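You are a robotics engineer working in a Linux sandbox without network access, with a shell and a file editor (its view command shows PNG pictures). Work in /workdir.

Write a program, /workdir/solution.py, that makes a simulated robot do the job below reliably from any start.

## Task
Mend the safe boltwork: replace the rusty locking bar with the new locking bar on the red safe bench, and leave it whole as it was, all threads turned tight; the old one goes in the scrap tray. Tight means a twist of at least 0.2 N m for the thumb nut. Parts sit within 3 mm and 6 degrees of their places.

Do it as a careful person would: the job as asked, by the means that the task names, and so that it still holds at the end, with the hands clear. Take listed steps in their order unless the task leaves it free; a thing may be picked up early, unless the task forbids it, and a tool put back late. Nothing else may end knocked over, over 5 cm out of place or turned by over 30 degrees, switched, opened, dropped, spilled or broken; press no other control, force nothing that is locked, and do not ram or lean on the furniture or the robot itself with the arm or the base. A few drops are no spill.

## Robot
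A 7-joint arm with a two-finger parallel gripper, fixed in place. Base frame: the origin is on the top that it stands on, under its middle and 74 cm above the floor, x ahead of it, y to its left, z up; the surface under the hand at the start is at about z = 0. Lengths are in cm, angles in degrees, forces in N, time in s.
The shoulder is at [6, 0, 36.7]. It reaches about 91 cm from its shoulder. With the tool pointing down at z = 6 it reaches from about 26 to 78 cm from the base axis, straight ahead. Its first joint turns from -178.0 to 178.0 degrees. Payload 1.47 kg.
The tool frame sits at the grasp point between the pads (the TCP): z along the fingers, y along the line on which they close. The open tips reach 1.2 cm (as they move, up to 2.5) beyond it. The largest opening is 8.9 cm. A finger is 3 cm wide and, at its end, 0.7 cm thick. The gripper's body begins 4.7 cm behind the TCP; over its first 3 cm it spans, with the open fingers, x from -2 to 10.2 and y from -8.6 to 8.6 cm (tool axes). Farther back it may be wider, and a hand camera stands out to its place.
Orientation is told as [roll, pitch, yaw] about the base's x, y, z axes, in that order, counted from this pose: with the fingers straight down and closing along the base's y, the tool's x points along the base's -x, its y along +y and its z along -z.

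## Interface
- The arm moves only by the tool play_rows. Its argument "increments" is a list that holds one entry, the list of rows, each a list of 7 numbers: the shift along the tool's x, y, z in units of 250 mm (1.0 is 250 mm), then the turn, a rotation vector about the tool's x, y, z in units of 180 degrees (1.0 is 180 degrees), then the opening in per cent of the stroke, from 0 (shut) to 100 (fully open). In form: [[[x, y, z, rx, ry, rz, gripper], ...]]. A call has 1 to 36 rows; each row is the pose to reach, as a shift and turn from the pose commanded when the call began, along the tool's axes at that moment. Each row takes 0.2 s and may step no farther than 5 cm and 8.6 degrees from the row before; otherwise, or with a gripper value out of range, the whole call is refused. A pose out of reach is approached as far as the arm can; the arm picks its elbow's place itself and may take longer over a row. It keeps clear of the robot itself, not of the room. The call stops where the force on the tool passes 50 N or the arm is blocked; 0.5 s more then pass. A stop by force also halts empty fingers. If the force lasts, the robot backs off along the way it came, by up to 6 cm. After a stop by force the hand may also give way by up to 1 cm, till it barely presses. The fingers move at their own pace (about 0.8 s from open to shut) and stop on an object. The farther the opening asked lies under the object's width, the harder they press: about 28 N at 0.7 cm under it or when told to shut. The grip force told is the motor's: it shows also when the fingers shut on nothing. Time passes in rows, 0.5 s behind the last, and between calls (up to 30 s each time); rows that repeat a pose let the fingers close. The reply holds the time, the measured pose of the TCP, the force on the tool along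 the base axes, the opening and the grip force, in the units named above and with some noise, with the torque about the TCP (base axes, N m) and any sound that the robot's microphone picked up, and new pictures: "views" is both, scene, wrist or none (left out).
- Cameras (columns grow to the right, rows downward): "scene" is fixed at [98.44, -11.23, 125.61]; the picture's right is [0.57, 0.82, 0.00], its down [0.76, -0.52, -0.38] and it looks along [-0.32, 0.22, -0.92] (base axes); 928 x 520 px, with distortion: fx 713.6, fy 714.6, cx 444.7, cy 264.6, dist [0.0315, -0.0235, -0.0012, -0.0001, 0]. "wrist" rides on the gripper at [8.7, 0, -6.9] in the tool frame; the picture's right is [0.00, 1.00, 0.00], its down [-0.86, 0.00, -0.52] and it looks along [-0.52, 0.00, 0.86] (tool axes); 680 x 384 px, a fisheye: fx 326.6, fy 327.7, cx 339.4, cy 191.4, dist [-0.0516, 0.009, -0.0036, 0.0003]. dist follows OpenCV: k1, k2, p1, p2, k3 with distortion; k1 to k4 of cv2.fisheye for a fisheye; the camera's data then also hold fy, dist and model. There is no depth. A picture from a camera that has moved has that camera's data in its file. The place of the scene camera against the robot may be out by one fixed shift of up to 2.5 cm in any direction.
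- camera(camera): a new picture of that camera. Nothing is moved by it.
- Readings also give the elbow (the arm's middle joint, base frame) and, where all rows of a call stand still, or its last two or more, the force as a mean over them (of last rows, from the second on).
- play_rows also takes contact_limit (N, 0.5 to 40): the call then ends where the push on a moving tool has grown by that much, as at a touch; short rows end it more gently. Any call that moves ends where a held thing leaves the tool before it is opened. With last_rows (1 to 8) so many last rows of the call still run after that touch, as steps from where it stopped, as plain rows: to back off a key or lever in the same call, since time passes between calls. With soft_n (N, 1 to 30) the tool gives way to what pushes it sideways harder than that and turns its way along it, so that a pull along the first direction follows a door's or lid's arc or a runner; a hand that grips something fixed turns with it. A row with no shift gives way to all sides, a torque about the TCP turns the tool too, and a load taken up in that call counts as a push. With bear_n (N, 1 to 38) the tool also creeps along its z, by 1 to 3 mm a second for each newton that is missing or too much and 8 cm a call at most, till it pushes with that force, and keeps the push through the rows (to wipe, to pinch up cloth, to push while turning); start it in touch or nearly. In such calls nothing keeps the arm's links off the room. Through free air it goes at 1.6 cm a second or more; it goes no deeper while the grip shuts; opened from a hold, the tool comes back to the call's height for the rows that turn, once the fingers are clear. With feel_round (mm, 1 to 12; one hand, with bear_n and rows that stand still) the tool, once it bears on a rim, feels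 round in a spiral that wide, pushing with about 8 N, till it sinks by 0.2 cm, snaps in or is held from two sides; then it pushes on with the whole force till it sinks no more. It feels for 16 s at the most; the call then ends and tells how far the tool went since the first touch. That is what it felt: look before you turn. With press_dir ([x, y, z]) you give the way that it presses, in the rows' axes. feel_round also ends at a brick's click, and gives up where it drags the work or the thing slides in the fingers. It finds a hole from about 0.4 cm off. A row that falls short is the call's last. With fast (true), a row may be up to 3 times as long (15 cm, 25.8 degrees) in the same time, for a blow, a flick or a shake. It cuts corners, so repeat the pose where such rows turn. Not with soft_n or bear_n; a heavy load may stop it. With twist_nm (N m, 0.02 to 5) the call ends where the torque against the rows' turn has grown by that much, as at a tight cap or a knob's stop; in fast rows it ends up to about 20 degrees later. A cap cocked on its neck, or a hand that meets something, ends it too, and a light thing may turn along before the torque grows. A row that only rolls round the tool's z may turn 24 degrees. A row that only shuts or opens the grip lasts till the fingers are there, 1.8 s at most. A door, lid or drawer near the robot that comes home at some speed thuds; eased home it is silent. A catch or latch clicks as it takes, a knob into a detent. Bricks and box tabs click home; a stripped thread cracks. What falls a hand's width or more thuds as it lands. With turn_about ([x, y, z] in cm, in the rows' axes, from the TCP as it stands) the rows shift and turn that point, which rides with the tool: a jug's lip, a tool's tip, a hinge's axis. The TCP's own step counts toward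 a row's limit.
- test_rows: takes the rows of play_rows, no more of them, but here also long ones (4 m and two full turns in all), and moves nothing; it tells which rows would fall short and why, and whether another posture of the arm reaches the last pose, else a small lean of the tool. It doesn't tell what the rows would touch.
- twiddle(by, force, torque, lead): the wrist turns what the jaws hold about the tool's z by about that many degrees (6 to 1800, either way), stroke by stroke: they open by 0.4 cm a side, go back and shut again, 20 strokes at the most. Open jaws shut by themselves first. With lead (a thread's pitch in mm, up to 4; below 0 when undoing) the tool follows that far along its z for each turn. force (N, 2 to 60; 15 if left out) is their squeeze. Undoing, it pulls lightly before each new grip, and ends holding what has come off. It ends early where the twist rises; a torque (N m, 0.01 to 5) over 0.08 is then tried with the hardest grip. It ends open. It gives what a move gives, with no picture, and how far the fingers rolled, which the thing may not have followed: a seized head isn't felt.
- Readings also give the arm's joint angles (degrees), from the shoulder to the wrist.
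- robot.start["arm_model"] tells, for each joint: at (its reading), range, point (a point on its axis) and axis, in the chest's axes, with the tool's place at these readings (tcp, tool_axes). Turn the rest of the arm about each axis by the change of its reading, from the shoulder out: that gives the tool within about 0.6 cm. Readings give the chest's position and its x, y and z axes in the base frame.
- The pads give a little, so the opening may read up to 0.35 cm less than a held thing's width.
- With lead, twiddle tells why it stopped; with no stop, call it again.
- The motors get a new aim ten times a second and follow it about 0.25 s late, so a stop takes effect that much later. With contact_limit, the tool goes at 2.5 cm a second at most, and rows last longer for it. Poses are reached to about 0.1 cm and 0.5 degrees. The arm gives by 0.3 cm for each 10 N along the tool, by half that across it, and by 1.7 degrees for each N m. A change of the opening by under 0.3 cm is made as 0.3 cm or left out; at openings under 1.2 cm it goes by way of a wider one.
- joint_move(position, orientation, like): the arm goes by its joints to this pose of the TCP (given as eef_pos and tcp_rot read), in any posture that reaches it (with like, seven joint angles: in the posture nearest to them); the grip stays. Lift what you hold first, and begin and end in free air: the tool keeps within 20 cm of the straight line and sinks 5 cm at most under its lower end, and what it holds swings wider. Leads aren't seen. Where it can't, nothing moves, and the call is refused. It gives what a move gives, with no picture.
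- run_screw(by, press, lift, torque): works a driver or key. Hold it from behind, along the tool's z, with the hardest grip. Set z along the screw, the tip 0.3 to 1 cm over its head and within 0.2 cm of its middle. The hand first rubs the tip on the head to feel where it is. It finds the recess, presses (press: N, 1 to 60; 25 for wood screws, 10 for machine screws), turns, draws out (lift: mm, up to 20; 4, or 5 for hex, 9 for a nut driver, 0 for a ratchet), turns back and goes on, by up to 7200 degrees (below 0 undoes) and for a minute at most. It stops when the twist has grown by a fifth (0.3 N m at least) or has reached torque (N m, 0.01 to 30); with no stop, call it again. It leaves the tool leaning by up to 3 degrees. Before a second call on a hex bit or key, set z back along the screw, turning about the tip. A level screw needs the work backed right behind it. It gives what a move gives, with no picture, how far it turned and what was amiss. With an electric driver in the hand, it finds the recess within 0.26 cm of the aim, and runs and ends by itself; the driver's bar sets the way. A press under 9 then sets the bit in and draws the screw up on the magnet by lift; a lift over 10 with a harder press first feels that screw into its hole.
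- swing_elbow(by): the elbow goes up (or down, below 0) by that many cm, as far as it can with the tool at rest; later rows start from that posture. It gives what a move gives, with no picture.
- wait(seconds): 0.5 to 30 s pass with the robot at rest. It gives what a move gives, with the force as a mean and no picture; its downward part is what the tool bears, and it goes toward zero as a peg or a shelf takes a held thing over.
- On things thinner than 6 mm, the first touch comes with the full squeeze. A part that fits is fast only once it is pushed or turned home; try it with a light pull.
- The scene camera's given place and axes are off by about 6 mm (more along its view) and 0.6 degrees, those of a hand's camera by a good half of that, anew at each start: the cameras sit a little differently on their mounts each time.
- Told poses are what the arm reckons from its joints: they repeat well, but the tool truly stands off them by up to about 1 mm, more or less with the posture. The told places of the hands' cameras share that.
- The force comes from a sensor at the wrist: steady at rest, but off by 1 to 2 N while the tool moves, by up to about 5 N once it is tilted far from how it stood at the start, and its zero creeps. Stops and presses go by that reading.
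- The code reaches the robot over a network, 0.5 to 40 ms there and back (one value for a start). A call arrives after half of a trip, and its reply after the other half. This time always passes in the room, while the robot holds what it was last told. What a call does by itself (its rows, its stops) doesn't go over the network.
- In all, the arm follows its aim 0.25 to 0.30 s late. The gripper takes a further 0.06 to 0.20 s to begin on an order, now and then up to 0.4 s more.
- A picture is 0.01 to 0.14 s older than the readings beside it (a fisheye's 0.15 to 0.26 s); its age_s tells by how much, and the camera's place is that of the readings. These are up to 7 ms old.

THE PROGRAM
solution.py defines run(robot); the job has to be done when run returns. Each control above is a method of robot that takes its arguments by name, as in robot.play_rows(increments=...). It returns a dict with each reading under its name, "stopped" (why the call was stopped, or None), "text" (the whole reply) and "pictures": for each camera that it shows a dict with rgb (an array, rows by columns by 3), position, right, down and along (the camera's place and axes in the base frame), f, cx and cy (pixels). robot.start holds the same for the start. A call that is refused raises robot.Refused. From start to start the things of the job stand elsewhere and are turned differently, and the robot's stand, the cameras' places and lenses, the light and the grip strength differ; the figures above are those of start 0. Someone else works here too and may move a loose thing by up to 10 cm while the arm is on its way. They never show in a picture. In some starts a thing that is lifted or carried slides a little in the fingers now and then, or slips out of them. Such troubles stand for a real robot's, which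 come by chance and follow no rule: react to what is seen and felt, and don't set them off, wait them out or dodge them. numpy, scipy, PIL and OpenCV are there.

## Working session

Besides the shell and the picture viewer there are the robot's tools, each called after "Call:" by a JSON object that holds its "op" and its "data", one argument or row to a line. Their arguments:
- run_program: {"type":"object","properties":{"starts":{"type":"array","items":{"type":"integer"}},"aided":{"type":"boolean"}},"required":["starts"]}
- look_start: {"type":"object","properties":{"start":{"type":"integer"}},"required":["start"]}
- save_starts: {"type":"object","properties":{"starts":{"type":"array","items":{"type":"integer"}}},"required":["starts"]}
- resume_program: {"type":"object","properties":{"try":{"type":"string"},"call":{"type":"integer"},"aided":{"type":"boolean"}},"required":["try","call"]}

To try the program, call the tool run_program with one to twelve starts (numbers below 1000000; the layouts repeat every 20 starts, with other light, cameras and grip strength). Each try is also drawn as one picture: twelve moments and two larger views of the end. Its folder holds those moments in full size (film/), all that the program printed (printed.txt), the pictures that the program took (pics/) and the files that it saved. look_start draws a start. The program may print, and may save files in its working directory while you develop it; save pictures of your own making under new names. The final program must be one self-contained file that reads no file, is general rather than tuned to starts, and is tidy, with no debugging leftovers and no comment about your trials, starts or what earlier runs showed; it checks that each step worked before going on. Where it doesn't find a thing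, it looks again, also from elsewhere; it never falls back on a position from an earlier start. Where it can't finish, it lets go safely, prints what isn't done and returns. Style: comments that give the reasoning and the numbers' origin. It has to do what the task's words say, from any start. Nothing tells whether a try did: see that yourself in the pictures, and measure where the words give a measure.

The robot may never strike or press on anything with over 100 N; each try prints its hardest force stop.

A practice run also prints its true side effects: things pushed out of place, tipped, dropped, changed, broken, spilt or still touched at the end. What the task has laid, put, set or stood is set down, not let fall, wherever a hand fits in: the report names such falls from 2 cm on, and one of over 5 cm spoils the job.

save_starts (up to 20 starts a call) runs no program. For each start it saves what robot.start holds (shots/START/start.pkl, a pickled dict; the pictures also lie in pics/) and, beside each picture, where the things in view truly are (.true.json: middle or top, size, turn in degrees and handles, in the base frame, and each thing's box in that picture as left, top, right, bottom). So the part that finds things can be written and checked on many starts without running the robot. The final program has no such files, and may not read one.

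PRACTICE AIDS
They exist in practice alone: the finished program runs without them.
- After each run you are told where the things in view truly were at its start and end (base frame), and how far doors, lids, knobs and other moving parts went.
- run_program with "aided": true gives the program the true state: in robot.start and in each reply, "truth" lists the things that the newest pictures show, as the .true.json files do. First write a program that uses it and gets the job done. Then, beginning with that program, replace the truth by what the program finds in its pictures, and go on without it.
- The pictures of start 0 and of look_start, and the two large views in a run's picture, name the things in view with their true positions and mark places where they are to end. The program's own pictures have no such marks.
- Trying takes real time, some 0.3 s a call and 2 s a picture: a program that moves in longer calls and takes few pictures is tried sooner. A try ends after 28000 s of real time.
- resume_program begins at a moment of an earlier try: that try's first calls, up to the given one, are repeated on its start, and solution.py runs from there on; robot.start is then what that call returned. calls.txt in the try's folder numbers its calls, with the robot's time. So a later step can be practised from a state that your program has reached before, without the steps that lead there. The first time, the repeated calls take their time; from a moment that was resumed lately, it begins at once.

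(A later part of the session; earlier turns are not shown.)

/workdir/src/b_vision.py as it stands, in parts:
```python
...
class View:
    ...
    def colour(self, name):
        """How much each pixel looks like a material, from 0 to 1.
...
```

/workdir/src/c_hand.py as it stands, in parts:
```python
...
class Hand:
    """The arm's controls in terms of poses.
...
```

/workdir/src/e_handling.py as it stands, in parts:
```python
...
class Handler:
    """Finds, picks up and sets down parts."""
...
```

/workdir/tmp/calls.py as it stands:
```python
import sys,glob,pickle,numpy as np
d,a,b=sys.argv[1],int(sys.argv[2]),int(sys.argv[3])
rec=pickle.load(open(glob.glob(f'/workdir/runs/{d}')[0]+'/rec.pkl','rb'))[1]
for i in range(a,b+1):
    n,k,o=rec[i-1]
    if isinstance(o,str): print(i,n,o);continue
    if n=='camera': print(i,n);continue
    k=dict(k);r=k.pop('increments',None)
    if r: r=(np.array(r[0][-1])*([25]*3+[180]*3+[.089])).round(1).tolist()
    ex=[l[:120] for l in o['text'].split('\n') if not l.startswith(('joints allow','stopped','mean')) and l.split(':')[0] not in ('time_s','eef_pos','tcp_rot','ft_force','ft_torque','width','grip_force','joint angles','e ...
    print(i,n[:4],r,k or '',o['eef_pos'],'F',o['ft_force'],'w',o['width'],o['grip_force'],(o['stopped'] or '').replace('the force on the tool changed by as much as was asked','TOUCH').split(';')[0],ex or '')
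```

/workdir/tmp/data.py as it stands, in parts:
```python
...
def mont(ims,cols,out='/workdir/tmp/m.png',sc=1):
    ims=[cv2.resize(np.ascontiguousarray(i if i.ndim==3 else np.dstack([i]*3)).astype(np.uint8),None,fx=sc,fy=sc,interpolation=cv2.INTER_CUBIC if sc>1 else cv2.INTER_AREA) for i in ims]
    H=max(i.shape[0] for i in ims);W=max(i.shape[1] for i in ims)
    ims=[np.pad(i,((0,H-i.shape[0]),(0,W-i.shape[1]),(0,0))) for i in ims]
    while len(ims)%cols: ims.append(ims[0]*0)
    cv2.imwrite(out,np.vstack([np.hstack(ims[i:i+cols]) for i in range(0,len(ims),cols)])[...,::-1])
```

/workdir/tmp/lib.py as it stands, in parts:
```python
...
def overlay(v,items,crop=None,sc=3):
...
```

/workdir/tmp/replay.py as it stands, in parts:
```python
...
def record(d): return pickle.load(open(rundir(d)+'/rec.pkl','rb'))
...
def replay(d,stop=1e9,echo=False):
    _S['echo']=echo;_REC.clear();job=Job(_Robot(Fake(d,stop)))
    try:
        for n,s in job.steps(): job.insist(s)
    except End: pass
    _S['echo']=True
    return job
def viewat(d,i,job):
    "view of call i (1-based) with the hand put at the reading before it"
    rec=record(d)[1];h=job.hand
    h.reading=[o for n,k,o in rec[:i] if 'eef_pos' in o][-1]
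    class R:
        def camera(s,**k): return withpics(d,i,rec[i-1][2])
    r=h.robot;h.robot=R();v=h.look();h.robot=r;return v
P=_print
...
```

```bash
cd /workdir && awk 'NR>36 && NR<47' runs/009_start26/log.txt | cut -c1-200; python3 tmp/calls.py 009_start26 188 198; grep -n "left the tool" runs/009*/log.txt | cut -c1-200
```

```text
[158 787]  grip rusty locking bar [-0.3  0.   1.7] [-0.  0.  0.] [0.07 3.4 ] 0.1
[162 792]  check rusty locking bar [0.75] 0.03
[166 800]  held rusty locking bar slid 0.09 [0.33 0.02 1.77] tilt 0.11 err [ 0.13 -0.16 -0.17] yaw 0 truetilt 0 0.9
[170 809]  held rusty locking bar slid 0.11 [0.35 0.03 1.74] tilt 0.73 err [ 0.18 -0.15 -0.06] yaw 0 truetilt 4 0.9
[172 810]  check scrap tray [0.9] 0.13
[173 814]  lower rusty locking bar -0.01 [15.   6.6  1.4 52.3  0. ]
[180 829]  see scrap tray True [0.93] [15.   6.6  0.  66.6  0. ] err [ 0.23 -0.11  0.  ] yaw 1 truetilt 0 0.0
[184 836]  see rusty locking bar True [0.85, 0.82] [15.   6.6  1.2 51.9  0. ] err [ 0.19 -0.12 -0.22] yaw 0 truetilt 0 0.1
[188 844]  see new locking bar True [0.83, 0.69] [ -10.4  -11.3    1.  -169.2    0. ] err [ 0.14 -0.12 -0.05] yaw 1 truetilt 0 0.1
[188 844]  grip new locking bar [1.7  0.44 2.05] [  0.  19. 179.] [2.  2.7] 1.9
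188 camera
189 play [0.0, 0.0, 0.0, -0.0, 0.0, -0.0, 2.7]  [36.63, 40.56, 14.08] F [0.1, -0.8, 0.6] w 2.73 0.1  
190 play [-1.1, 1.2, -0.4, 12.0, -0.6, -8.0, 2.7]  [37.87, 39.46, 14.43] F [0.0, -0.6, 0.5] w 2.73 0.0  
191 play [0.0, 1.7, 7.8, 0.2, -0.2, 0.2, 2.7] {'contact_limit': 4.0} [37.96, 39.58, 6.48] F [0.4, -0.4, 0.4] w 2.73 0.1  
192 play [-0.0, -0.1, 0.0, -0.2, -0.1, 0.2, 2.7] {'contact_limit': 4.0} [37.88, 39.53, 6.48] F [0.4, -0.6, 0.8] w 2.73 0.0  
193 camera
194 play [-0.0, 0.0, 3.5, -0.2, -0.1, 0.2, 2.7] {'contact_limit': 4.0} [37.2, 39.39, 3.03] F [0.4, -0.6, 0.6] w 2.73 0.1  
195 play [0.0, 0.0, 0.0, 0.0, -0.0, -0.0, 0.0]  [37.21, 39.39, 3.04] F [0.1, -0.1, 0.6] w 1.96 25.4  
196 play [-0.1, -2.0, -9.5, 0.0, 0.0, -0.0, 0.0] {'contact_limit': 20} [37.19, 39.34, 12.72] F [0.5, -0.4, -2.0] w 1.96 25.9  
197 play [0.0, -0.4, -1.9, 0.1, 0.1, -0.0, 0.0] {'contact_limit': 20} [37.28, 39.35, 14.65] F [-0.1, -0.9, 0.3] w 0.0 20.0 stopped in row 5: the held thing left the tool ['heard: thud']
198 play [1.7, -1.2, -1.6, -9.6, 9.0, 87.0, 0.0]  [36.13, 40.89, 16.43] F [0.2, -0.6, 0.6] w 0.0 20.0  
runs/009_start26/log.txt:48:[197 865] STOP play_rows stopped in row 5: the held thing left the tool; the commanded pose is now the measured one 0.0 [37.28, 39.35, 14.65]
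runs/009_start29/log.txt:23:[110 544] STOP play_rows stopped in row 10: the held thing left the tool; the commanded pose is now the measured one 0.0 [62.27, 5.87, 36.07]
runs/009_start38/log.txt:101:[395 1149] STOP play_rows stopped in row 10: the held thing left the tool; the commanded pose is now the measured one 0.0 [-24.13, -55.24, 7.35]
```

```bash
cd /workdir && grep -v twiddle runs/009_start29/log.txt | cut -c1-190 | awk 'NR>12' | head -90
```

```text
[94 518]  see guide strap True [0.75] [-0.1 -0.1  7.1 -0.6  0. ] err [-0.03 -0.14 -0.12] yaw -1 truetilt 0 0.1
[94 518]  grip guide strap [-0.   0.   2.6] [-0. -0. 90.] [0.77 3.6 ] 0.0
[99 524]  check guide strap [0.85] 0.08
[103 531]  held guide strap slid 0.06 [0.02 0.02 2.61] tilt 0.11 err [-0.01 -0.08 -0.09] yaw -0 truetilt 0 0.9
[110 544] STOP play_rows stopped in row 10: the held thing left the tool; the commanded pose is now the measured one 0.0 [62.27, 5.87, 36.07]
[110 544] ## Trying again: the guide strap has left the fingers.
[114 550]  see guide strap True [0.0, 0.0, 0.83, 0.55, 0.56] [  8.5 -12.1   0.  -94.4   0. ] err [-0.07 -0.03 -0.05] yaw 179 truetilt 180 0.3
[118 557]  see bolt carrier True [0.76] [-7.7 -0.1  7.1 -0.4  0. ] err [-0.1  -0.06 -0.18] yaw -1 truetilt 0 0.1
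[118 557]  grip bolt carrier [-2.9  0.   2.6] [-0.  0.  0.] [0.35 3.5 ] 0.0
[123 564]  check bolt carrier [0.69] 0.03
[127 570]  held bolt carrier slid 0.17 [2.98 0.06 2.63] tilt 0.17 err [-0.02 -0.06 -0.09] yaw -0 truetilt 0 0.6
[133 581]  held bolt carrier slid 0.11 [2.89 0.   2.66] tilt 0.42 err [-0.08 -0.02 -0.13] yaw 0 truetilt 1 0.6
[135 584]  lower bolt carrier 1.94 [ 12.  -27.    0.   -6.3   0. ]
[144 601]  survey thumb nut True [0.83] [  4.5 -16.6   0.    3.7   0. ] err [-0.01  0.09  0.  ] yaw 22 truetilt 0 0.1
[144 601]  survey thumb nut True [0.81] [ -4.5 -17.9   0.    2.3   0. ] err [-0.02  0.11  0.  ] yaw 22 truetilt 0 0.0
[144 601]  survey guide strap True [0.77] [  8.6 -11.9   0.  -94.4   0. ] err [ 0.01  0.12 -0.05] yaw 179 truetilt 180 0.0
[144 601]  survey new locking bar True [0.78, 0.73] [ -4.7  13.9   1.  151.7   0. ] err [-0.02 -0.01 -0.05] yaw 1 truetilt 0 0.1
[144 601]  survey scrap tray True [0.91] [16.2  3.4  0.  19.5  0. ]  0.0
[144 601] ## Trying again: the bolt carrier came to bear above the bench.
[150 612]  held bolt carrier slid 0.32 [2.89 0.03 2.9 ] tilt 3.62 err [-0.07 -0.07 -0.09] yaw 0 truetilt 4 0.6
[152 615]  lower bolt carrier 1.97 [ 12.  -25.5   0.   -4.9   0. ]
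[161 632]  survey thumb nut True [0.81] [  4.4 -16.5   0.    3.7   0. ] err [-0.08  0.19  0.  ] yaw 23 truetilt 0 0.1
[161 632]  survey thumb nut True [0.82] [ -4.5 -17.8   0.    2.3   0. ] err [0.   0.13 0.  ] yaw 22 truetilt 0 0.0
[161 632]  survey guide strap True [0.76] [  8.6 -11.9   0.  -94.7   0. ] err [-0.03  0.15 -0.05] yaw 179 truetilt 180 0.0
[161 632]  survey new locking bar True [0.78, 0.7] [ -4.7  13.9   1.  151.8   0. ] err [-0.03  0.01 -0.05] yaw 1 truetilt 0 0.1
[161 632]  survey scrap tray True [0.91] [16.   3.4  0.  20.7  0. ]  0.0
[161 632] ## Trying again: the bolt carrier came to bear above the bench.
[167 642]  held bolt carrier slid 0.05 [2.84 0.03 2.92] tilt 3.66 err [-0.06  0.01 -0.17] yaw 0 truetilt 0 0.6
[169 648]  lower bolt carrier -0.09 [ -0.  -28.5   0.   -9.4   0. ]
[176 662]  see bolt carrier True [0.89] [  0.  -28.5   0.   -9.2   0. ] err [-0.03 -0.01 -0.05] yaw -0 truetilt 0 0.1
[180 668]  see scrap tray True [0.95] [16.1  3.5  0.  19.8  0. ] err [-0.12  0.    0.  ] yaw -0 truetilt 0 0.0
[184 675]  see rusty locking bar True [0.84, 0.75] [-3.3 -0.1  6.1  0.1  0. ] err [-0.01 -0.08 -0.19] yaw -0 truetilt 0 0.1
[184 675]  grip rusty locking bar [-0.3  0.   1.7] [-0.  0.  0.] [0.08 3.4 ] 0.1
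[188 681]  check rusty locking bar [0.83] 0.02
[192 689]  held rusty locking bar slid 0.14 [0.21 0.02 1.75] tilt 0.05 err [-0.   -0.02 -0.2 ] yaw -1 truetilt 0 0.6
[196 697]  held rusty locking bar slid 0.07 [0.24 0.02 1.7 ] tilt 0.09 err [-0.07 -0.06 -0.24] yaw -1 truetilt 0 0.9
[198 698]  check scrap tray [0.92] 0.02
[199 703]  lower rusty locking bar -0.16 [16.1  3.5  1.4 19.8  0. ]
[206 716]  see scrap tray True [0.93] [16.1  3.4  0.  19.7  0. ] err [-0.13 -0.07  0.  ] yaw -1 truetilt 0 0.1
[210 723]  see rusty locking bar True [0.91, 0.8] [16.   3.6  1.2 20.2  0. ] err [-0.09 -0.05 -0.24] yaw -0 truetilt 0 0.1
[214 729]  see new locking bar True [0.76, 0.71] [ -4.8  13.8   1.  150.9   0. ] err [-0.07 -0.08 -0.05] yaw -0 truetilt 0 0.1
[214 729]  grip new locking bar [0.04 0.   1.92] [-0. 10.  0.] [0.38 3.4 ] 0.1
[218 738]  check new locking bar [0.72] 0.07
[220 742]  way out [0.76 1.3  0.5 ]
[225 752]  held new locking bar slid 0.91 [0.   0.02 1.73] tilt 3.01 err [ 0.24 -0.06  0.25] yaw 0 truetilt 1 0.8
[231 763]  held new locking bar slid 0.36 [-0.11 -0.01  1.67] tilt 0.43 err [-0.29 -0.05  0.3 ] yaw -1 truetilt 7 0.8
[233 767]  lower new locking bar 1.14 [-2.9  0.   6.2 -0.   0. ]
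[233 767] ## Trying again: the new locking bar can't be set down from this grip.
[240 783]  held new locking bar slid 0.78 [ 0.24 -0.06  1.47] tilt 5.35 err [-0.02 -0.02  0.44] yaw -0 truetilt 9 0.8
[245 794]  held new locking bar slid 0.86 [-0.13 -0.04  1.86] tilt 1.52 err [-0.09 -0.4   0.08] yaw -1 truetilt 5 0.8
[250 806]  held new locking bar slid 0.18 [-0.2  -0.06  1.96] tilt 1.0 err [-0.16 -0.38 -0.08] yaw -1 truetilt 8 0.8
[252 811]  lower new locking bar 0.76 [-40.5  25.5   1.   77.8   0. ]
[262 828]  survey thumb nut True [0.83] [  4.5 -16.5   0.    3.9   0. ] err [-0.03  0.16  0.  ] yaw 23 truetilt 0 0.1
[262 828]  survey thumb nut False [0.43, 0.43, 0.42] 0.1
[262 828]  survey guide strap True [0.73] [  8.6 -11.9   0.  -94.5   0. ] err [-0.02  0.12 -0.05] yaw 179 truetilt 180 0.0
[262 828]  survey bolt carrier True [0.85] [  0.  -28.4   0.   -9.    0. ] err [-0.03  0.1  -0.05] yaw -0 truetilt 0 0.1
[262 828]  survey rusty locking bar True [0.83, 0.81] [16.2  3.7  1.  20.2  0. ] err [ 0.06  0.09 -0.45] yaw -0 truetilt 0 0.1
[262 828]  survey scrap tray True [0.89] [16.3  3.5  0.  19.7  0. ]  0.0
[262 828] ## Trying again: the new locking bar came to bear above the bench.
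[269 842]  held new locking bar slid 0.44 [-0.16 -0.07  2.03] tilt 2.89 err [-0.07 -0.28  0.01] yaw -1 truetilt 4 0.9
[271 846]  lower new locking bar 0.72 [-40.5  25.5   1.   77.8   0. ]
[281 865]  survey thumb nut True [0.82] [  4.5 -16.6   0.    3.7   0. ] err [-0.03  0.08  0.  ] yaw 23 truetilt 0 0.1
[281 865]  survey thumb nut True [0.65, 0.65, 0.66] [ -4.7 -17.9   0.    0.1   0. ] err [-0.19  0.09  0.  ] yaw 20 truetilt 0 0.1
[281 865]  survey guide strap True [0.75] [  8.5 -11.9   0.  -94.5   0. ] err [-0.06  0.1  -0.05] yaw 179 truetilt 180 0.0
[281 865]  survey bolt carrier True [0.84] [ -0.  -28.4   0.   -9.2   0. ] err [-0.07  0.09 -0.05] yaw -0 truetilt 0 0.1
[281 865]  survey rusty locking bar True [0.83, 0.82] [16.1  3.6  1.  20.2  0. ] err [-0.03  0.04 -0.45] yaw -0 truetilt 0 0.1
[281 865]  survey scrap tray True [0.88] [16.2  3.7  0.  20.3  0. ]  0.0
[281 865] ## Trying again: the new locking bar came to bear above the bench.
[282 867] OUT OF REACH
[283 867] ## Trying again: play_rows was refused: row 1 steps farther than a row can; nothing moved.
[284 868] OUT OF REACH
[284 868] ## Trying again: the arm didn't get to where it was sent.
[285 869] OUT OF REACH
[285 869] ## Trying again: the arm didn't get to where it was sent.
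[286 870] OUT OF REACH
[286 870] ## Trying again: the arm didn't get to where it was sent.
[287 871] OUT OF REACH
[287 871] ## Trying again: the arm didn't get to where it was sent.
[288 871] OUT OF REACH
[288 871] ## Trying again: the arm didn't get to where it was sent.
[289 872] OUT OF REACH
[289 872] ## Trying again: the arm didn't get to where it was sent.
[289 872] ## Stopped because the arm didn't get to where it was sent. Not done: fitting the new bar; refitting the bolt carrier; refitting the guide strap; tightening thumb nut 1; tightening
[290 873] OUT OF REACH
[291 874] OUT OF REACH
[292 874] ## The hand couldn't be lifted clear: play_rows was refused: row 1 steps farther than a row can; nothing moved.
```

```bash
cd /workdir && ls runs/009_start29 runs/009_start29/film; cat runs/009_start29/printed.txt | cut -c1-150 | head -5; python3 tmp/calls.py 009_start29 100 111;  python3 tmp/calls.py 009_start29 218 234
```

```text
runs/009_start29:
calls.txt
film
film.png
log.txt
pics
printed.txt
rec.pkl
solution.py

runs/009_start29/film:
00_0s.png
01_15s.png
02_26s.png
03_47s.png
04_196s.png
05_273s.png
06_356s.png
07_503s.png
08_594s.png
09_697s.png
10_777s.png
11_874s.png
[110] Trying again: the guide strap has left the fingers.
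[144] Trying again: the bolt carrier came to bear above the bench.
[161] Trying again: the bolt carrier came to bear above the bench.
[233] Trying again: the new locking bar can't be set down from this grip.
[262] Trying again: the new locking bar came to bear above the bench.
100 play [0.0, -0.0, 3.4, -0.1, -0.4, 0.1, 3.6] {'contact_limit': 4.0} [56.34, 19.88, 9.74] F [0.1, 0.1, 0.3] w 3.6 0.0  
101 play [-0.0, -0.0, 0.0, 0.0, 0.0, 0.0, 0.0]  [56.35, 19.88, 9.75] F [0.4, 0.2, 0.3] w 2.2 28.0  
102 play [-0.0, 0.0, -4.5, 0.0, 0.0, 0.0, 0.0] {'contact_limit': 20} [56.37, 19.9, 14.17] F [0.0, 0.2, -1.5] w 2.2 28.1  
103 camera
104 play [-16.4, 8.2, -0.0, 0.2, -0.0, 94.7, 0.0]  [64.3, 3.43, 14.27] F [0.0, 0.3, -1.4] w 2.2 27.9  
105 camera
106 play [-24.1, -24.4, -21.9, 10.0, 23.8, -43.8, 0.0]  [42.57, 30.05, 36.14] F [0.1, 0.0, -1.3] w 2.2 27.6  
107 camera
108 play [12.8, 14.2, 6.1, -5.3, -0.0, 11.5, 0.0]  [62.53, 27.98, 36.03] F [0.0, 0.2, -1.3] w 2.2 27.7  
109 camera
110 play [-9.0, 19.6, -4.4, -9.1, -0.1, 18.6, 0.0]  [62.27, 5.87, 36.07] F [0.0, 0.0, 0.2] w 0.0 21.8 stopped in row 10: the held thing left the tool ['heard: thud']
111 play [-7.5, -0.3, 18.1, -8.4, -24.1, 39.3, 0.0]  [63.04, 6.21, 16.44] F [0.0, -0.1, 0.5] w 0.0 21.0  
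218 camera
219 play [-0.0, -0.1, 3.6, 0.1, -0.0, 0.0, 3.4] {'contact_limit': 4.0} [51.7, 33.81, 2.89] F [0.4, 0.1, 0.5] w 3.4 0.1  
220 play [0.0, 0.0, 0.0, -0.0, 0.0, -0.0, 0.0]  [51.68, 33.87, 2.89] F [-0.4, 2.6, 0.5] w 2.0 27.4  
221 play [-0.1, 0.0, -0.5, -0.0, 0.0, -0.0, 0.0] {'contact_limit': 12} [51.61, 33.86, 3.25] F [0.2, 3.0, -3.0] w 2.0 27.9  
222 play [-0.1, 1.5, -0.1, 0.0, -0.2, 0.2, 0.0] {'contact_limit': 12} [52.52, 35.03, 3.55] F [0.1, 0.0, -2.3] w 2.0 28.0  
223 play [-1.8, -0.1, -9.8, 0.0, 0.0, 0.0, 0.0] {'contact_limit': 20} [52.51, 35.04, 13.52] F [0.1, 0.1, -2.3] w 2.0 27.7  
224 play [-0.2, -0.0, -1.0, 0.0, 0.0, 0.0, 0.0] {'contact_limit': 20} [52.54, 35.03, 14.51] F [0.2, 0.2, -2.4] w 2.0 28.1  
225 camera
226 play [-0.1, -0.0, -0.5, 0.0, 0.0, 0.0, 0.0] {'contact_limit': 20} [52.52, 35.04, 15.01] F [0.3, 0.1, -2.4] w 2.0 28.3  
227 play [-6.8, -10.4, 1.8, 12.3, 4.8, 124.5, 0.0]  [53.52, 22.49, 14.47] F [0.1, 0.3, -2.6] w 2.0 28.0  
228 play [-1.0, 2.3, 0.2, 1.4, -1.9, 25.5, 0.0]  [53.67, 20.02, 14.32] F [0.3, 0.2, -2.4] w 2.0 28.0  
229 play [0.2, 0.0, 3.6, -0.1, 0.2, 0.2, 0.0] {'contact_limit': 4.0} [53.61, 19.98, 10.69] F [0.3, 0.4, -2.3] w 2.0 27.9  
230 play [0.0, -0.0, -0.0, -0.1, 0.2, -0.3, 0.0] {'contact_limit': 4.0} [53.67, 20.04, 10.71] F [0.4, 0.2, -2.3] w 2.0 28.3  
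231 camera
232 play [0.0, 0.1, 0.1, -0.0, 2.3, -0.3, 0.0] {'contact_limit': 4.0} [53.65, 19.94, 10.68] F [0.3, 0.2, -2.6] w 2.0 27.7  
233 play [0.0, -0.0, 3.9, -0.0, -0.0, 0.0, 0.0] {'contact_limit': 4.0} [53.68, 20.0, 8.99] F [0.3, 0.4, -1.9] w 2.0 28.0 stopped in row 10: TOUCH 
234 play [-0.0, 0.0, -5.3, 0.0, 0.0, 0.0, 0.0] {'contact_limit': 20} [53.66, 19.99, 14.26] F [0.1, 0.1, -2.5] w 2.0 27.8  
```

```bash
cd /workdir && grep -v twiddle runs/009_start38/log.txt | cut -c1-170 | awk 'NR>36' | grep -v survey | head -70; echo; grep -v twiddle runs/009_start36/log.txt | cut -c1-170 | grep -v survey | tail -22 | head -14
```

```text
[182 707]  see new locking bar True [0.78, 0.51] [ -5.3 -14.    1.  104.    0. ] err [ 0.   -0.03 -0.05] yaw -0 truetilt 0 0.1
[182 707]  grip new locking bar [-0.3 -0.   1.7] [ -0.  -0. 180.] [0.1 3.4] 0.0
[186 716]  check new locking bar [0.71] 0.1
[188 720]  way out [-1.45 -0.39  0.5 ]
[193 729]  held new locking bar slid 0.31 [-0.54  0.01  1.82] tilt 0.86 err [ 0.05  0.15 -0.13] yaw -0 truetilt 0 0.8
[197 736]  held new locking bar slid 1.72 [-1.78 -0.05  1.83] tilt 7.19 err [ 1.07 -1.14 -0.16] yaw -0 truetilt 1 0.8
[197 736] ## Trying again: the new locking bar can't be set down from this grip.
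[204 751]  held new locking bar slid 1.85 [-0.26 -0.03  1.68] tilt 0.71 err [-0.11 -0.1   0.19] yaw -0 truetilt 8 0.8
[209 763]  held new locking bar slid 0.55 [-0.55 -0.06  1.97] tilt 0.94 err [ 0.08  0.15 -0.18] yaw 0 truetilt 3 0.8
[211 768]  lower new locking bar -0.1 [-34.5 -25.5   1.  106.6   0. ]
[218 781]  see new locking bar True [0.82, 0.64] [-34.5 -25.7   1.  107.7   0. ] err [-0.    0.05 -0.05] yaw 1 truetilt 0 0.1
[218 781]  grip new locking bar [-0.3 -0.   1.7] [ -0.  -0. 180.] [0.  3.4] 0.0
[222 789]  check new locking bar [0.76] 0.12
[227 799]  held new locking bar slid 0.27 [-0.6   0.01  1.85] tilt 1.16 err [-0.01  0.15 -0.09] yaw 1 truetilt 0 0.8
[231 807]  held new locking bar slid 1.56 [-1.74 -0.02  1.89] tilt 6.08 err [ 0.97 -1.06 -0.11] yaw -0 truetilt 2 0.8
[231 807] ## Trying again: the new locking bar can't be set down from this grip.
[238 822]  held new locking bar slid 1.71 [-0.35 -0.02  1.68] tilt 0.54 err [-0.05 -0.01  0.08] yaw -0 truetilt 7 0.7
[243 833]  held new locking bar slid 0.51 [-0.66 -0.02  1.97] tilt 1.51 err [ 0.05  0.22 -0.28] yaw 0 truetilt 2 0.9
[245 839]  lower new locking bar -0.18 [-34.5 -25.5   1.  106.6   0. ]
[252 852]  see new locking bar True [0.83, 0.67] [-34.5 -25.7   1.  107.2   0. ] err [-0.01  0.06 -0.05] yaw 0 truetilt 0 0.1
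[252 852]  grip new locking bar [-0.3 -0.   1.7] [ -0.  -0. 180.] [0.  3.4] 0.0
[256 860]  check new locking bar [0.7] 0.18
[261 870]  held new locking bar slid 0.25 [-0.53  0.02  1.78] tilt 0.89 err [ 0.07  0.1  -0.14] yaw -0 truetilt 0 0.8
[265 878]  held new locking bar slid 1.48 [-1.59 -0.04  1.79] tilt 6.24 err [ 0.97 -1.   -0.12] yaw -1 truetilt 3 1.0
[265 878] ## Trying again: the new locking bar can't be set down from this grip.
[272 893]  held new locking bar slid 1.57 [-0.34 -0.03  1.64] tilt 0.59 err [-0.03 -0.    0.1 ] yaw -0 truetilt 7 1.0
[277 904]  held new locking bar slid 0.34 [-0.54 -0.07  1.86] tilt 0.9 err [ 0.11  0.12 -0.13] yaw -0 truetilt 3 0.7
[279 909]  lower new locking bar -0.11 [-34.5 -25.5   1.  106.6   0. ]
[286 923]  see new locking bar True [0.82, 0.67] [-34.5 -25.7   1.  107.5   0. ] err [-0.01 -0.03 -0.05] yaw 0 truetilt 0 0.1
[286 923]  grip new locking bar [-0.3 -0.   1.7] [ -0.  -0. 180.] [0.  3.4] 0.0
[290 930]  check new locking bar [0.72] 0.17
[295 941]  held new locking bar slid 0.28 [-0.47  0.02  1.83] tilt 1.12 err [ 0.03  0.18 -0.13] yaw 0 truetilt 0 0.8
[299 948]  held new locking bar slid 1.49 [-1.59 -0.01  1.85] tilt 5.37 err [ 0.95 -0.99 -0.22] yaw -1 truetilt 1 1.0
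[299 948] ## Trying again: the new locking bar can't be set down from this grip.
[306 963]  held new locking bar slid 1.48 [-0.37 -0.    1.66] tilt 0.18 err [0.02 0.07 0.06] yaw -0 truetilt 6 1.0
[311 975]  held new locking bar slid 0.29 [-0.5  -0.01  1.81] tilt 1.11 err [ 0.06  0.18 -0.1 ] yaw 0 truetilt 0 0.8
[313 980]  lower new locking bar -0.06 [-34.5 -25.5   1.  106.6   0. ]
[320 993]  see new locking bar True [0.81, 0.67] [-34.5 -25.7   1.  107.1   0. ] err [-0.09  0.08 -0.05] yaw 1 truetilt 0 0.1
[320 993]  grip new locking bar [-0.3 -0.   1.7] [ -0.  -0. 180.] [0.  3.4] 0.0
[324 1001]  check new locking bar [0.79] 0.08
[329 1011]  held new locking bar slid 0.27 [-0.44  0.02  1.87] tilt 0.34 err [ 0.02  0.19 -0.07] yaw -0 truetilt 0 0.8
[333 1019]  held new locking bar slid 1.25 [-1.42 -0.03  1.96] tilt 4.83 err [ 0.87 -0.93 -0.25] yaw -0 truetilt 1 0.8
[333 1019] ## Trying again: the new locking bar can't be set down from this grip.
[340 1034]  held new locking bar slid 1.28 [-0.41 -0.02  1.87] tilt 0.38 err [ 0.09  0.16 -0.05] yaw -0 truetilt 4 0.7
[345 1046]  held new locking bar slid 0.06 [-0.43 -0.03  1.91] tilt 0.48 err [ 0.1   0.13 -0.19] yaw -1 truetilt 0 0.6
[347 1051]  lower new locking bar -0.09 [-34.5 -25.5   1.  106.6   0. ]
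[354 1064]  see new locking bar True [0.83, 0.66] [-34.5 -25.7   1.  107.1   0. ] err [ 0.01  0.04 -0.05] yaw 0 truetilt 0 0.1
[354 1064]  grip new locking bar [-0.3 -0.   1.7] [ -0.  -0. 180.] [0.  3.4] 0.0
[358 1072]  check new locking bar [0.74] 0.15
[363 1082]  held new locking bar slid 0.33 [-0.43  0.01  1.82] tilt 0.78 err [ 0.05  0.14 -0.19] yaw -0 truetilt 0 0.6
[367 1090]  held new locking bar slid 1.44 [-1.38 -0.06  1.72] tilt 6.44 err [ 0.85 -0.95 -0.05] yaw -0 truetilt 0 0.8
[367 1090] ## Trying again: the new locking bar can't be set down from this grip.
[374 1104]  held new locking bar slid 1.43 [-0.27 -0.01  1.59] tilt 0.44 err [-0.04  0.03  0.03] yaw 0 truetilt 6 0.8
[379 1116]  held new locking bar slid 0.51 [-0.47 -0.03  1.92] tilt 1.01 err [ 0.05  0.2  -0.21] yaw 0 truetilt 4 0.7
[381 1121]  lower new locking bar -0.13 [-34.5 -25.5   1.  106.6   0. ]
[388 1135]  see new locking bar True [0.82, 0.65] [-34.5 -25.7   1.  107.2   0. ] err [-0.04  0.04 -0.05] yaw 0 truetilt 0 0.1
[388 1135]  grip new locking bar [-0.3 -0.   1.7] [ -0.  -0. 180.] [0.  3.4] 0.0
[392 1142]  check new locking bar [0.71] 0.23
[395 1149] STOP play_rows stopped in row 10: the held thing left the tool; the commanded pose is now the measured one 0.0 [-24.13, -55.24, 7.35]
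[395 1149] ## Trying again: the new locking bar has left the fingers.
[400 1158]  see new locking bar True [0.09, 0.07, 0.09, 0.07, 0.78, 0.66, 0.42, 0.44, 0.21, 0.22] [-34.3 -25.7   1.  101.8   2.6] err [-0.09  0.03 -0.08] yaw 1 truetilt 0
[400 1158]  grip new locking bar [-0.3 -0.   1.7] [ -0.  -0. 180.] [0.02 3.4 ] 0.0
[405 1168]  check new locking bar [0.71] 0.2
[410 1178]  held new locking bar slid 0.33 [-0.45 -0.01  1.82] tilt 1.46 err [ 0.12  0.2  -0.14] yaw 1 truetilt 0 0.9
[414 1186]  held new locking bar slid 2.18 [-2.44 -0.04  1.63] tilt 3.62 err [ 1.49 -1.5   0.06] yaw -0 truetilt 1 0.9
[419 1193]  held new locking bar slid 1.22 [-3.65  0.02  1.66] tilt 3.65 err [ 2.3  -2.33 -0.14] yaw -0 truetilt 6 1.0
[424 1201]  held new locking bar slid 0.18 [-3.74 -0.    1.65] tilt 2.49 err [ 2.39 -2.46 -0.2 ] yaw 0 truetilt 6 0.9
[426 1205]  lower new locking bar 0.65 [-2.9 -0.   6.2 -0.   0. ]
[431 1213]  held new locking bar slid 0.45 [-3.97 -0.02  1.6 ] tilt 0.37 err [ 2.62 -2.63 -0.08] yaw 0 truetilt 5 1.0
[433 1218]  lower new locking bar 0.98 [-2.5 -0.   6.2 -0.   0. ]

[189 792]  lower rusty locking bar -0.03 [ 9.6  5.9  1.4 13.1  0. ]
[196 807]  see scrap tray True [0.91] [ 9.6  5.9  0.  28.   0. ] err [ 0.02 -0.14  0.  ] yaw 0 truetilt 0 0.0
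[200 813]  see rusty locking bar True [0.9, 0.79] [ 9.6  5.9  1.4 12.5  0. ] err [ 0.08 -0.11 -0.11] yaw -0 truetilt 0 0.1
[204 821]  see new locking bar True [0.82, 0.63] [  15.2  -11.5    1.3 -139.5    4.2] err [-0.08 -0.13  0.07] yaw -0 truetilt 5 0.1
[204 821]  grip new locking bar [ 0.07 -0.44  2.08] [12. 10.  1.] [0.37 3.4 ] 0.1
[209 833]  check new locking bar [0.71] 0.08
[214 844]  held new locking bar slid 1.03 [ 0.76 -0.03  1.64] tilt 18.43 err [-0.13 -0.58  0.33] yaw -1 truetilt 5 0.8
[219 855]  held new locking bar slid 1.52 [ 0.55 -0.01  0.91] tilt 13.53 err [0.65 0.12 1.09] yaw 1 truetilt 6 0.8
[224 863]  held new locking bar slid 0.38 [0.72 0.01 0.96] tilt 14.83 err [0.61 0.15 1.16] yaw -0 truetilt 6 1.0
[226 866]  lower new locking bar 2.3 [-2.9  0.   6.2  0.   0. ]
[231 874]  held new locking bar slid 2.5 [-0.03  0.01  1.19] tilt 17.12 err [ 0.25 -0.22  0.91] yaw 5 truetilt 4 0.9
[231 874] ## Trying again: the new locking bar can't be set down from this grip.
[240 887] ## Trying again: the new locking bar can't be set down from this grip.
[248 899] ## Trying again: the new locking bar can't be set down from this grip.
```

```bash
cd /workdir/tmp && cat > t10.py <<'E'
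from replay import *
ims=[]
for d,cs in [('009_start38',(193,197)),('009_start29',(225,231)),('009_start36',(214,219))]:
    for c in cs:
        job=replay(d,c); v=viewat(d,c,job); b=job.bench.new_bar
        ims.append(overlay(v,[(b.solid,b.place)],(200,120,480,384),2))
mont(ims,3,1)
E
python3 t10.py | grep -v '^\[' 
```

```text
Traceback (most recent call last):
  File "/workdir/tmp/t10.py", line 7, in <module>
    mont(ims,3,1)
    ~~~~^^^^^^^^^
  File "/workdir/tmp/data.py", line 18, in mont
    cv2.imwrite(out,np.vstack([np.hstack(ims[i:i+cols]) for i in range(0,len(ims),cols)])[...,::-1])
    ~~~~~~~~~~~^^^^^^^^^^^^^^^^^^^^^^^^^^^^^^^^^^^^^^^^^^^^^^^^^^^^^^^^^^^^^^^^^^^^^^^^^^^^^^^^^^^^^
cv2.error: OpenCV(4.12.0) :-1: error: (-5:Bad argument) in function 'imwrite'
> Overload resolution failed:
>  - Expected 'filename' to be a str or path-like object
>  - Expected 'filename' to be a str or path-like object
```

View /workdir/tmp/m.png

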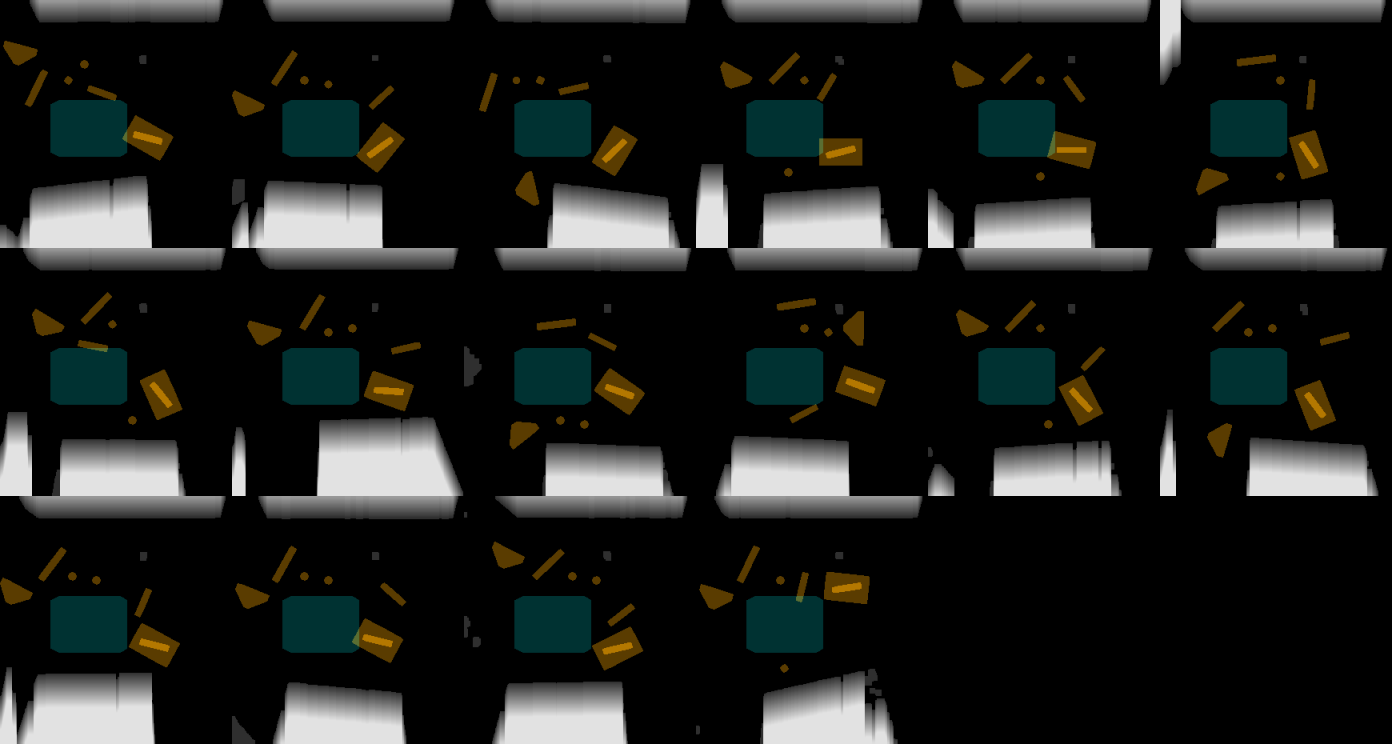

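```bash
cd /workdir/tmp && sed -i 's/mont(ims,3,1)/mont(ims,3)/' t10.py && grep -n "def mont" -A6 data.py && python3 t10.py | grep -v '^\[' 
```

```text
13:def mont(ims,cols,out='/workdir/tmp/m.png',sc=1):
14-    ims=[cv2.resize(np.ascontiguousarray(i if i.ndim==3 else np.dstack([i]*3)).astype(np.uint8),None,fx=sc,fy=sc,interpolation=cv2.INTER_CUBIC if sc>1 else cv2.INTER_AREA) for i in ims]
15-    H=max(i.shape[0] for i in ims);W=max(i.shape[1] for i in ims)
16-    ims=[np.pad(i,((0,H-i.shape[0]),(0,W-i.shape[1]),(0,0))) for i in ims]
17-    while len(ims)%cols: ims.append(ims[0]*0)
18-    cv2.imwrite(out,np.vstack([np.hstack(ims[i:i+cols]) for i in range(0,len(ims),cols)])[...,::-1])
```

View /workdir/tmp/m.png

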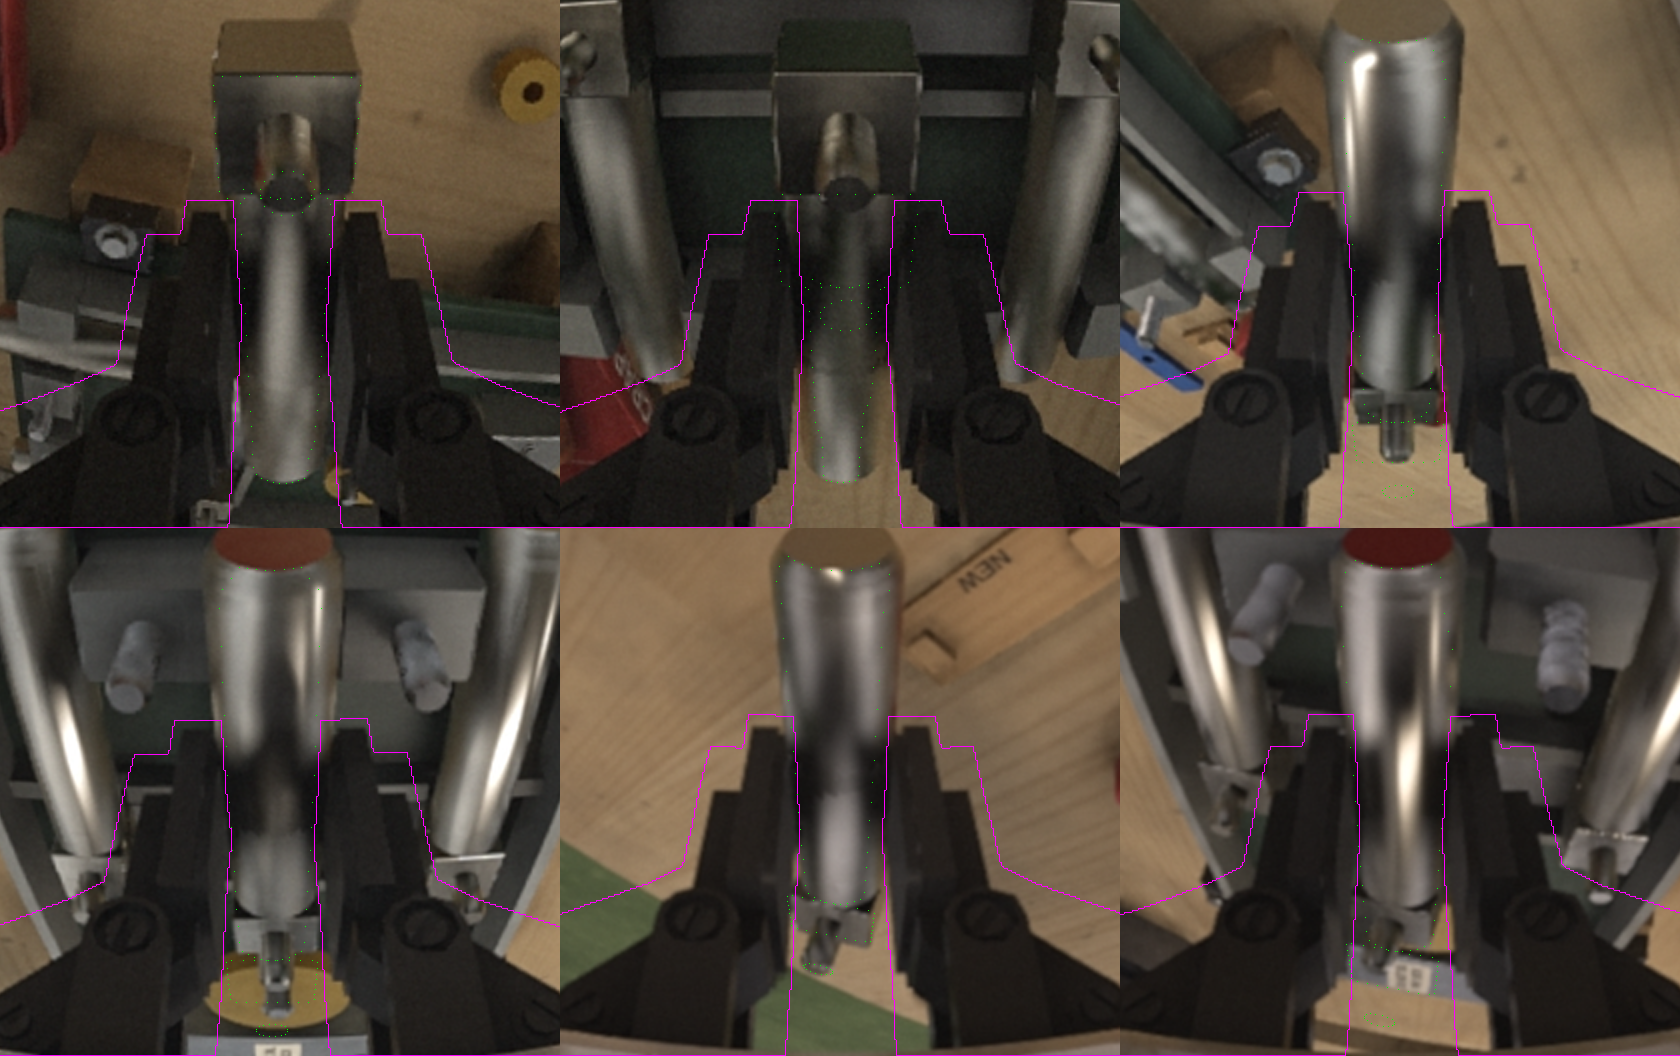

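```bash
cd /workdir/tmp && cat > t11.py <<'E'
from replay import *
d='009_start29'
rec=record(d)[1]
cams=[i+1 for i,r in enumerate(rec) if r[0]=='camera']
P(cams[:16])
job=replay(d,135);b=job.bench
ims=[viewat(d,c,job) for c in (cams[10],129,133)]
out=[v.rgb for v in ims]+[v.colour('wood')*255 for v in ims]
m=np.dstack([b.clutter*9,b.seen*60,(b.clutter>0)*120])
mont(out+[m],3,sc=.7)
E
python3 t11.py | grep -v '^\[[0-9]* [0-9]*\]' 
```

```text
[2, 4, 6, 8, 10, 12, 14, 16, 18, 20, 22, 24, 26, 28, 34, 37]
[110] Trying again: the guide strap has left the fingers.
```

View /workdir/tmp/m.png

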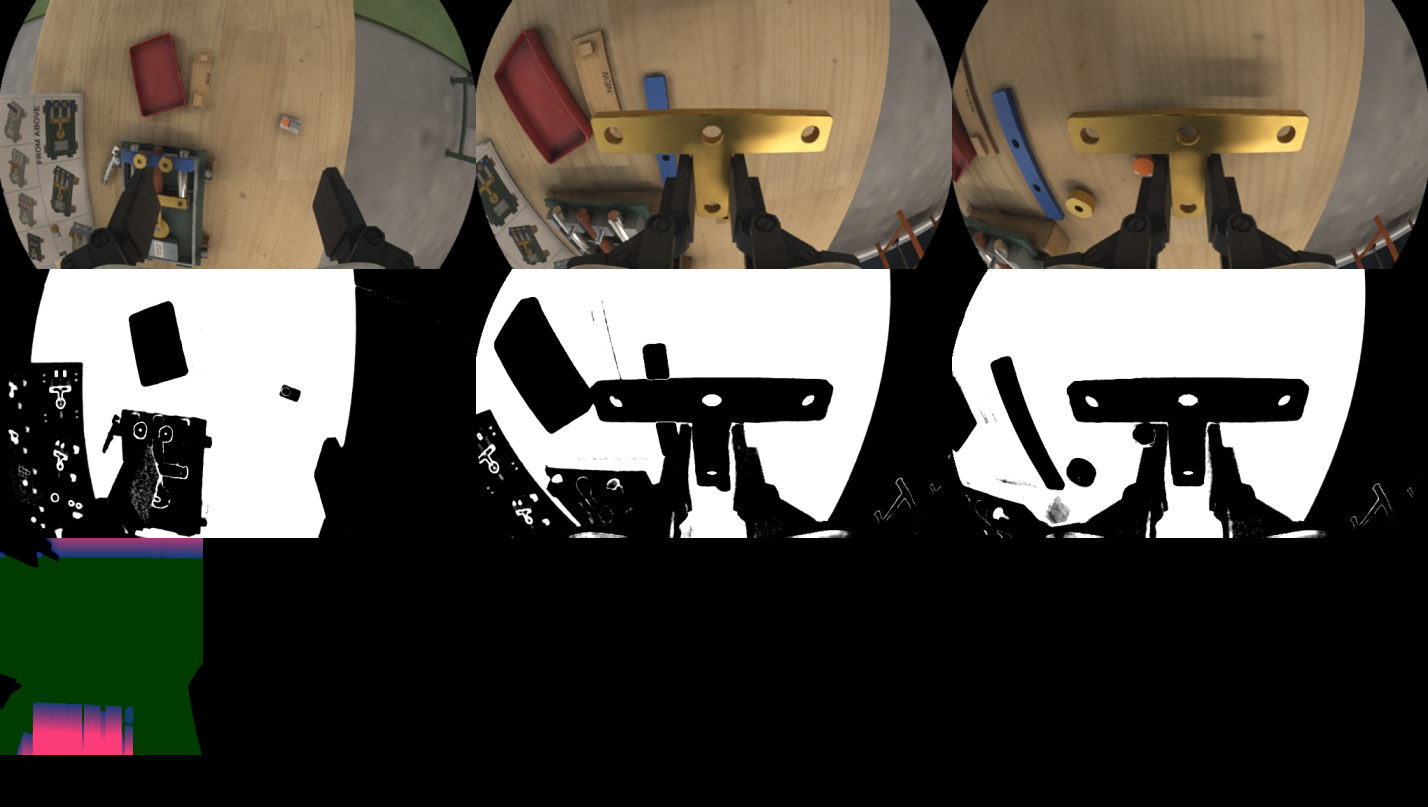

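```bash
cd /workdir/tmp && cat > mkhand.py <<'E'
# collects the in-hand views of recorded runs: (run, call, part name, view, tool, pose at grip, truth pose)
from replay import *
import sys
D=[]
orig=Handler.measure_grip
_hold=Handler.hold
def hold(s,p): _hold(s,p);p.first=p.held.copy()
Handler.hold=hold
_look=Hand.look
def look(s):
    v=_look(s);s.lastview=v;return v
Hand.look=look
def mg(s,p):
    r=orig(s,p);v=s.hand.lastview;pic=dict(v.picture);pic['rgb']=np.uint8(pic['rgb'])
    D.append(dict(run=cur,call=len(_REC),name=p.name,pic=pic,wood=v.wood,corr=s.hand.correction,hidden=v.hidden,tool=s.hand.tool,first=p.first,truth=_S.get('truth'),width=s.hand.width));return r
Handler.measure_grip=mg
for cur in sys.argv[1:]: replay(cur)
pickle.dump(D,open('hand.pk','wb'));P(len(D))
E
time python3 mkhand.py 008_start22 009_start26 009_start29 009_start32 009_start36 009_start38 | tail -1
```

```text
[233] Trying again: the fingers can't get at the new locking bar.Traceback (most recent call last):
  File "/workdir/tmp/mkhand.py", line 17, in <module>
    for cur in sys.argv[1:]: replay(cur)
                             ~~~~~~^^^^^
  File "/workdir/tmp/replay.py", line 23, in replay
    for n,s in job.steps(): job.insist(s)
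                            ~~~~~~~~~~^^^
  File "<string>", line 1251, in insist
replay.Trouble: the fingers can't get at the new locking bar

real	0m39.347s
user	0m39.251s
sys	0m0.118s
```

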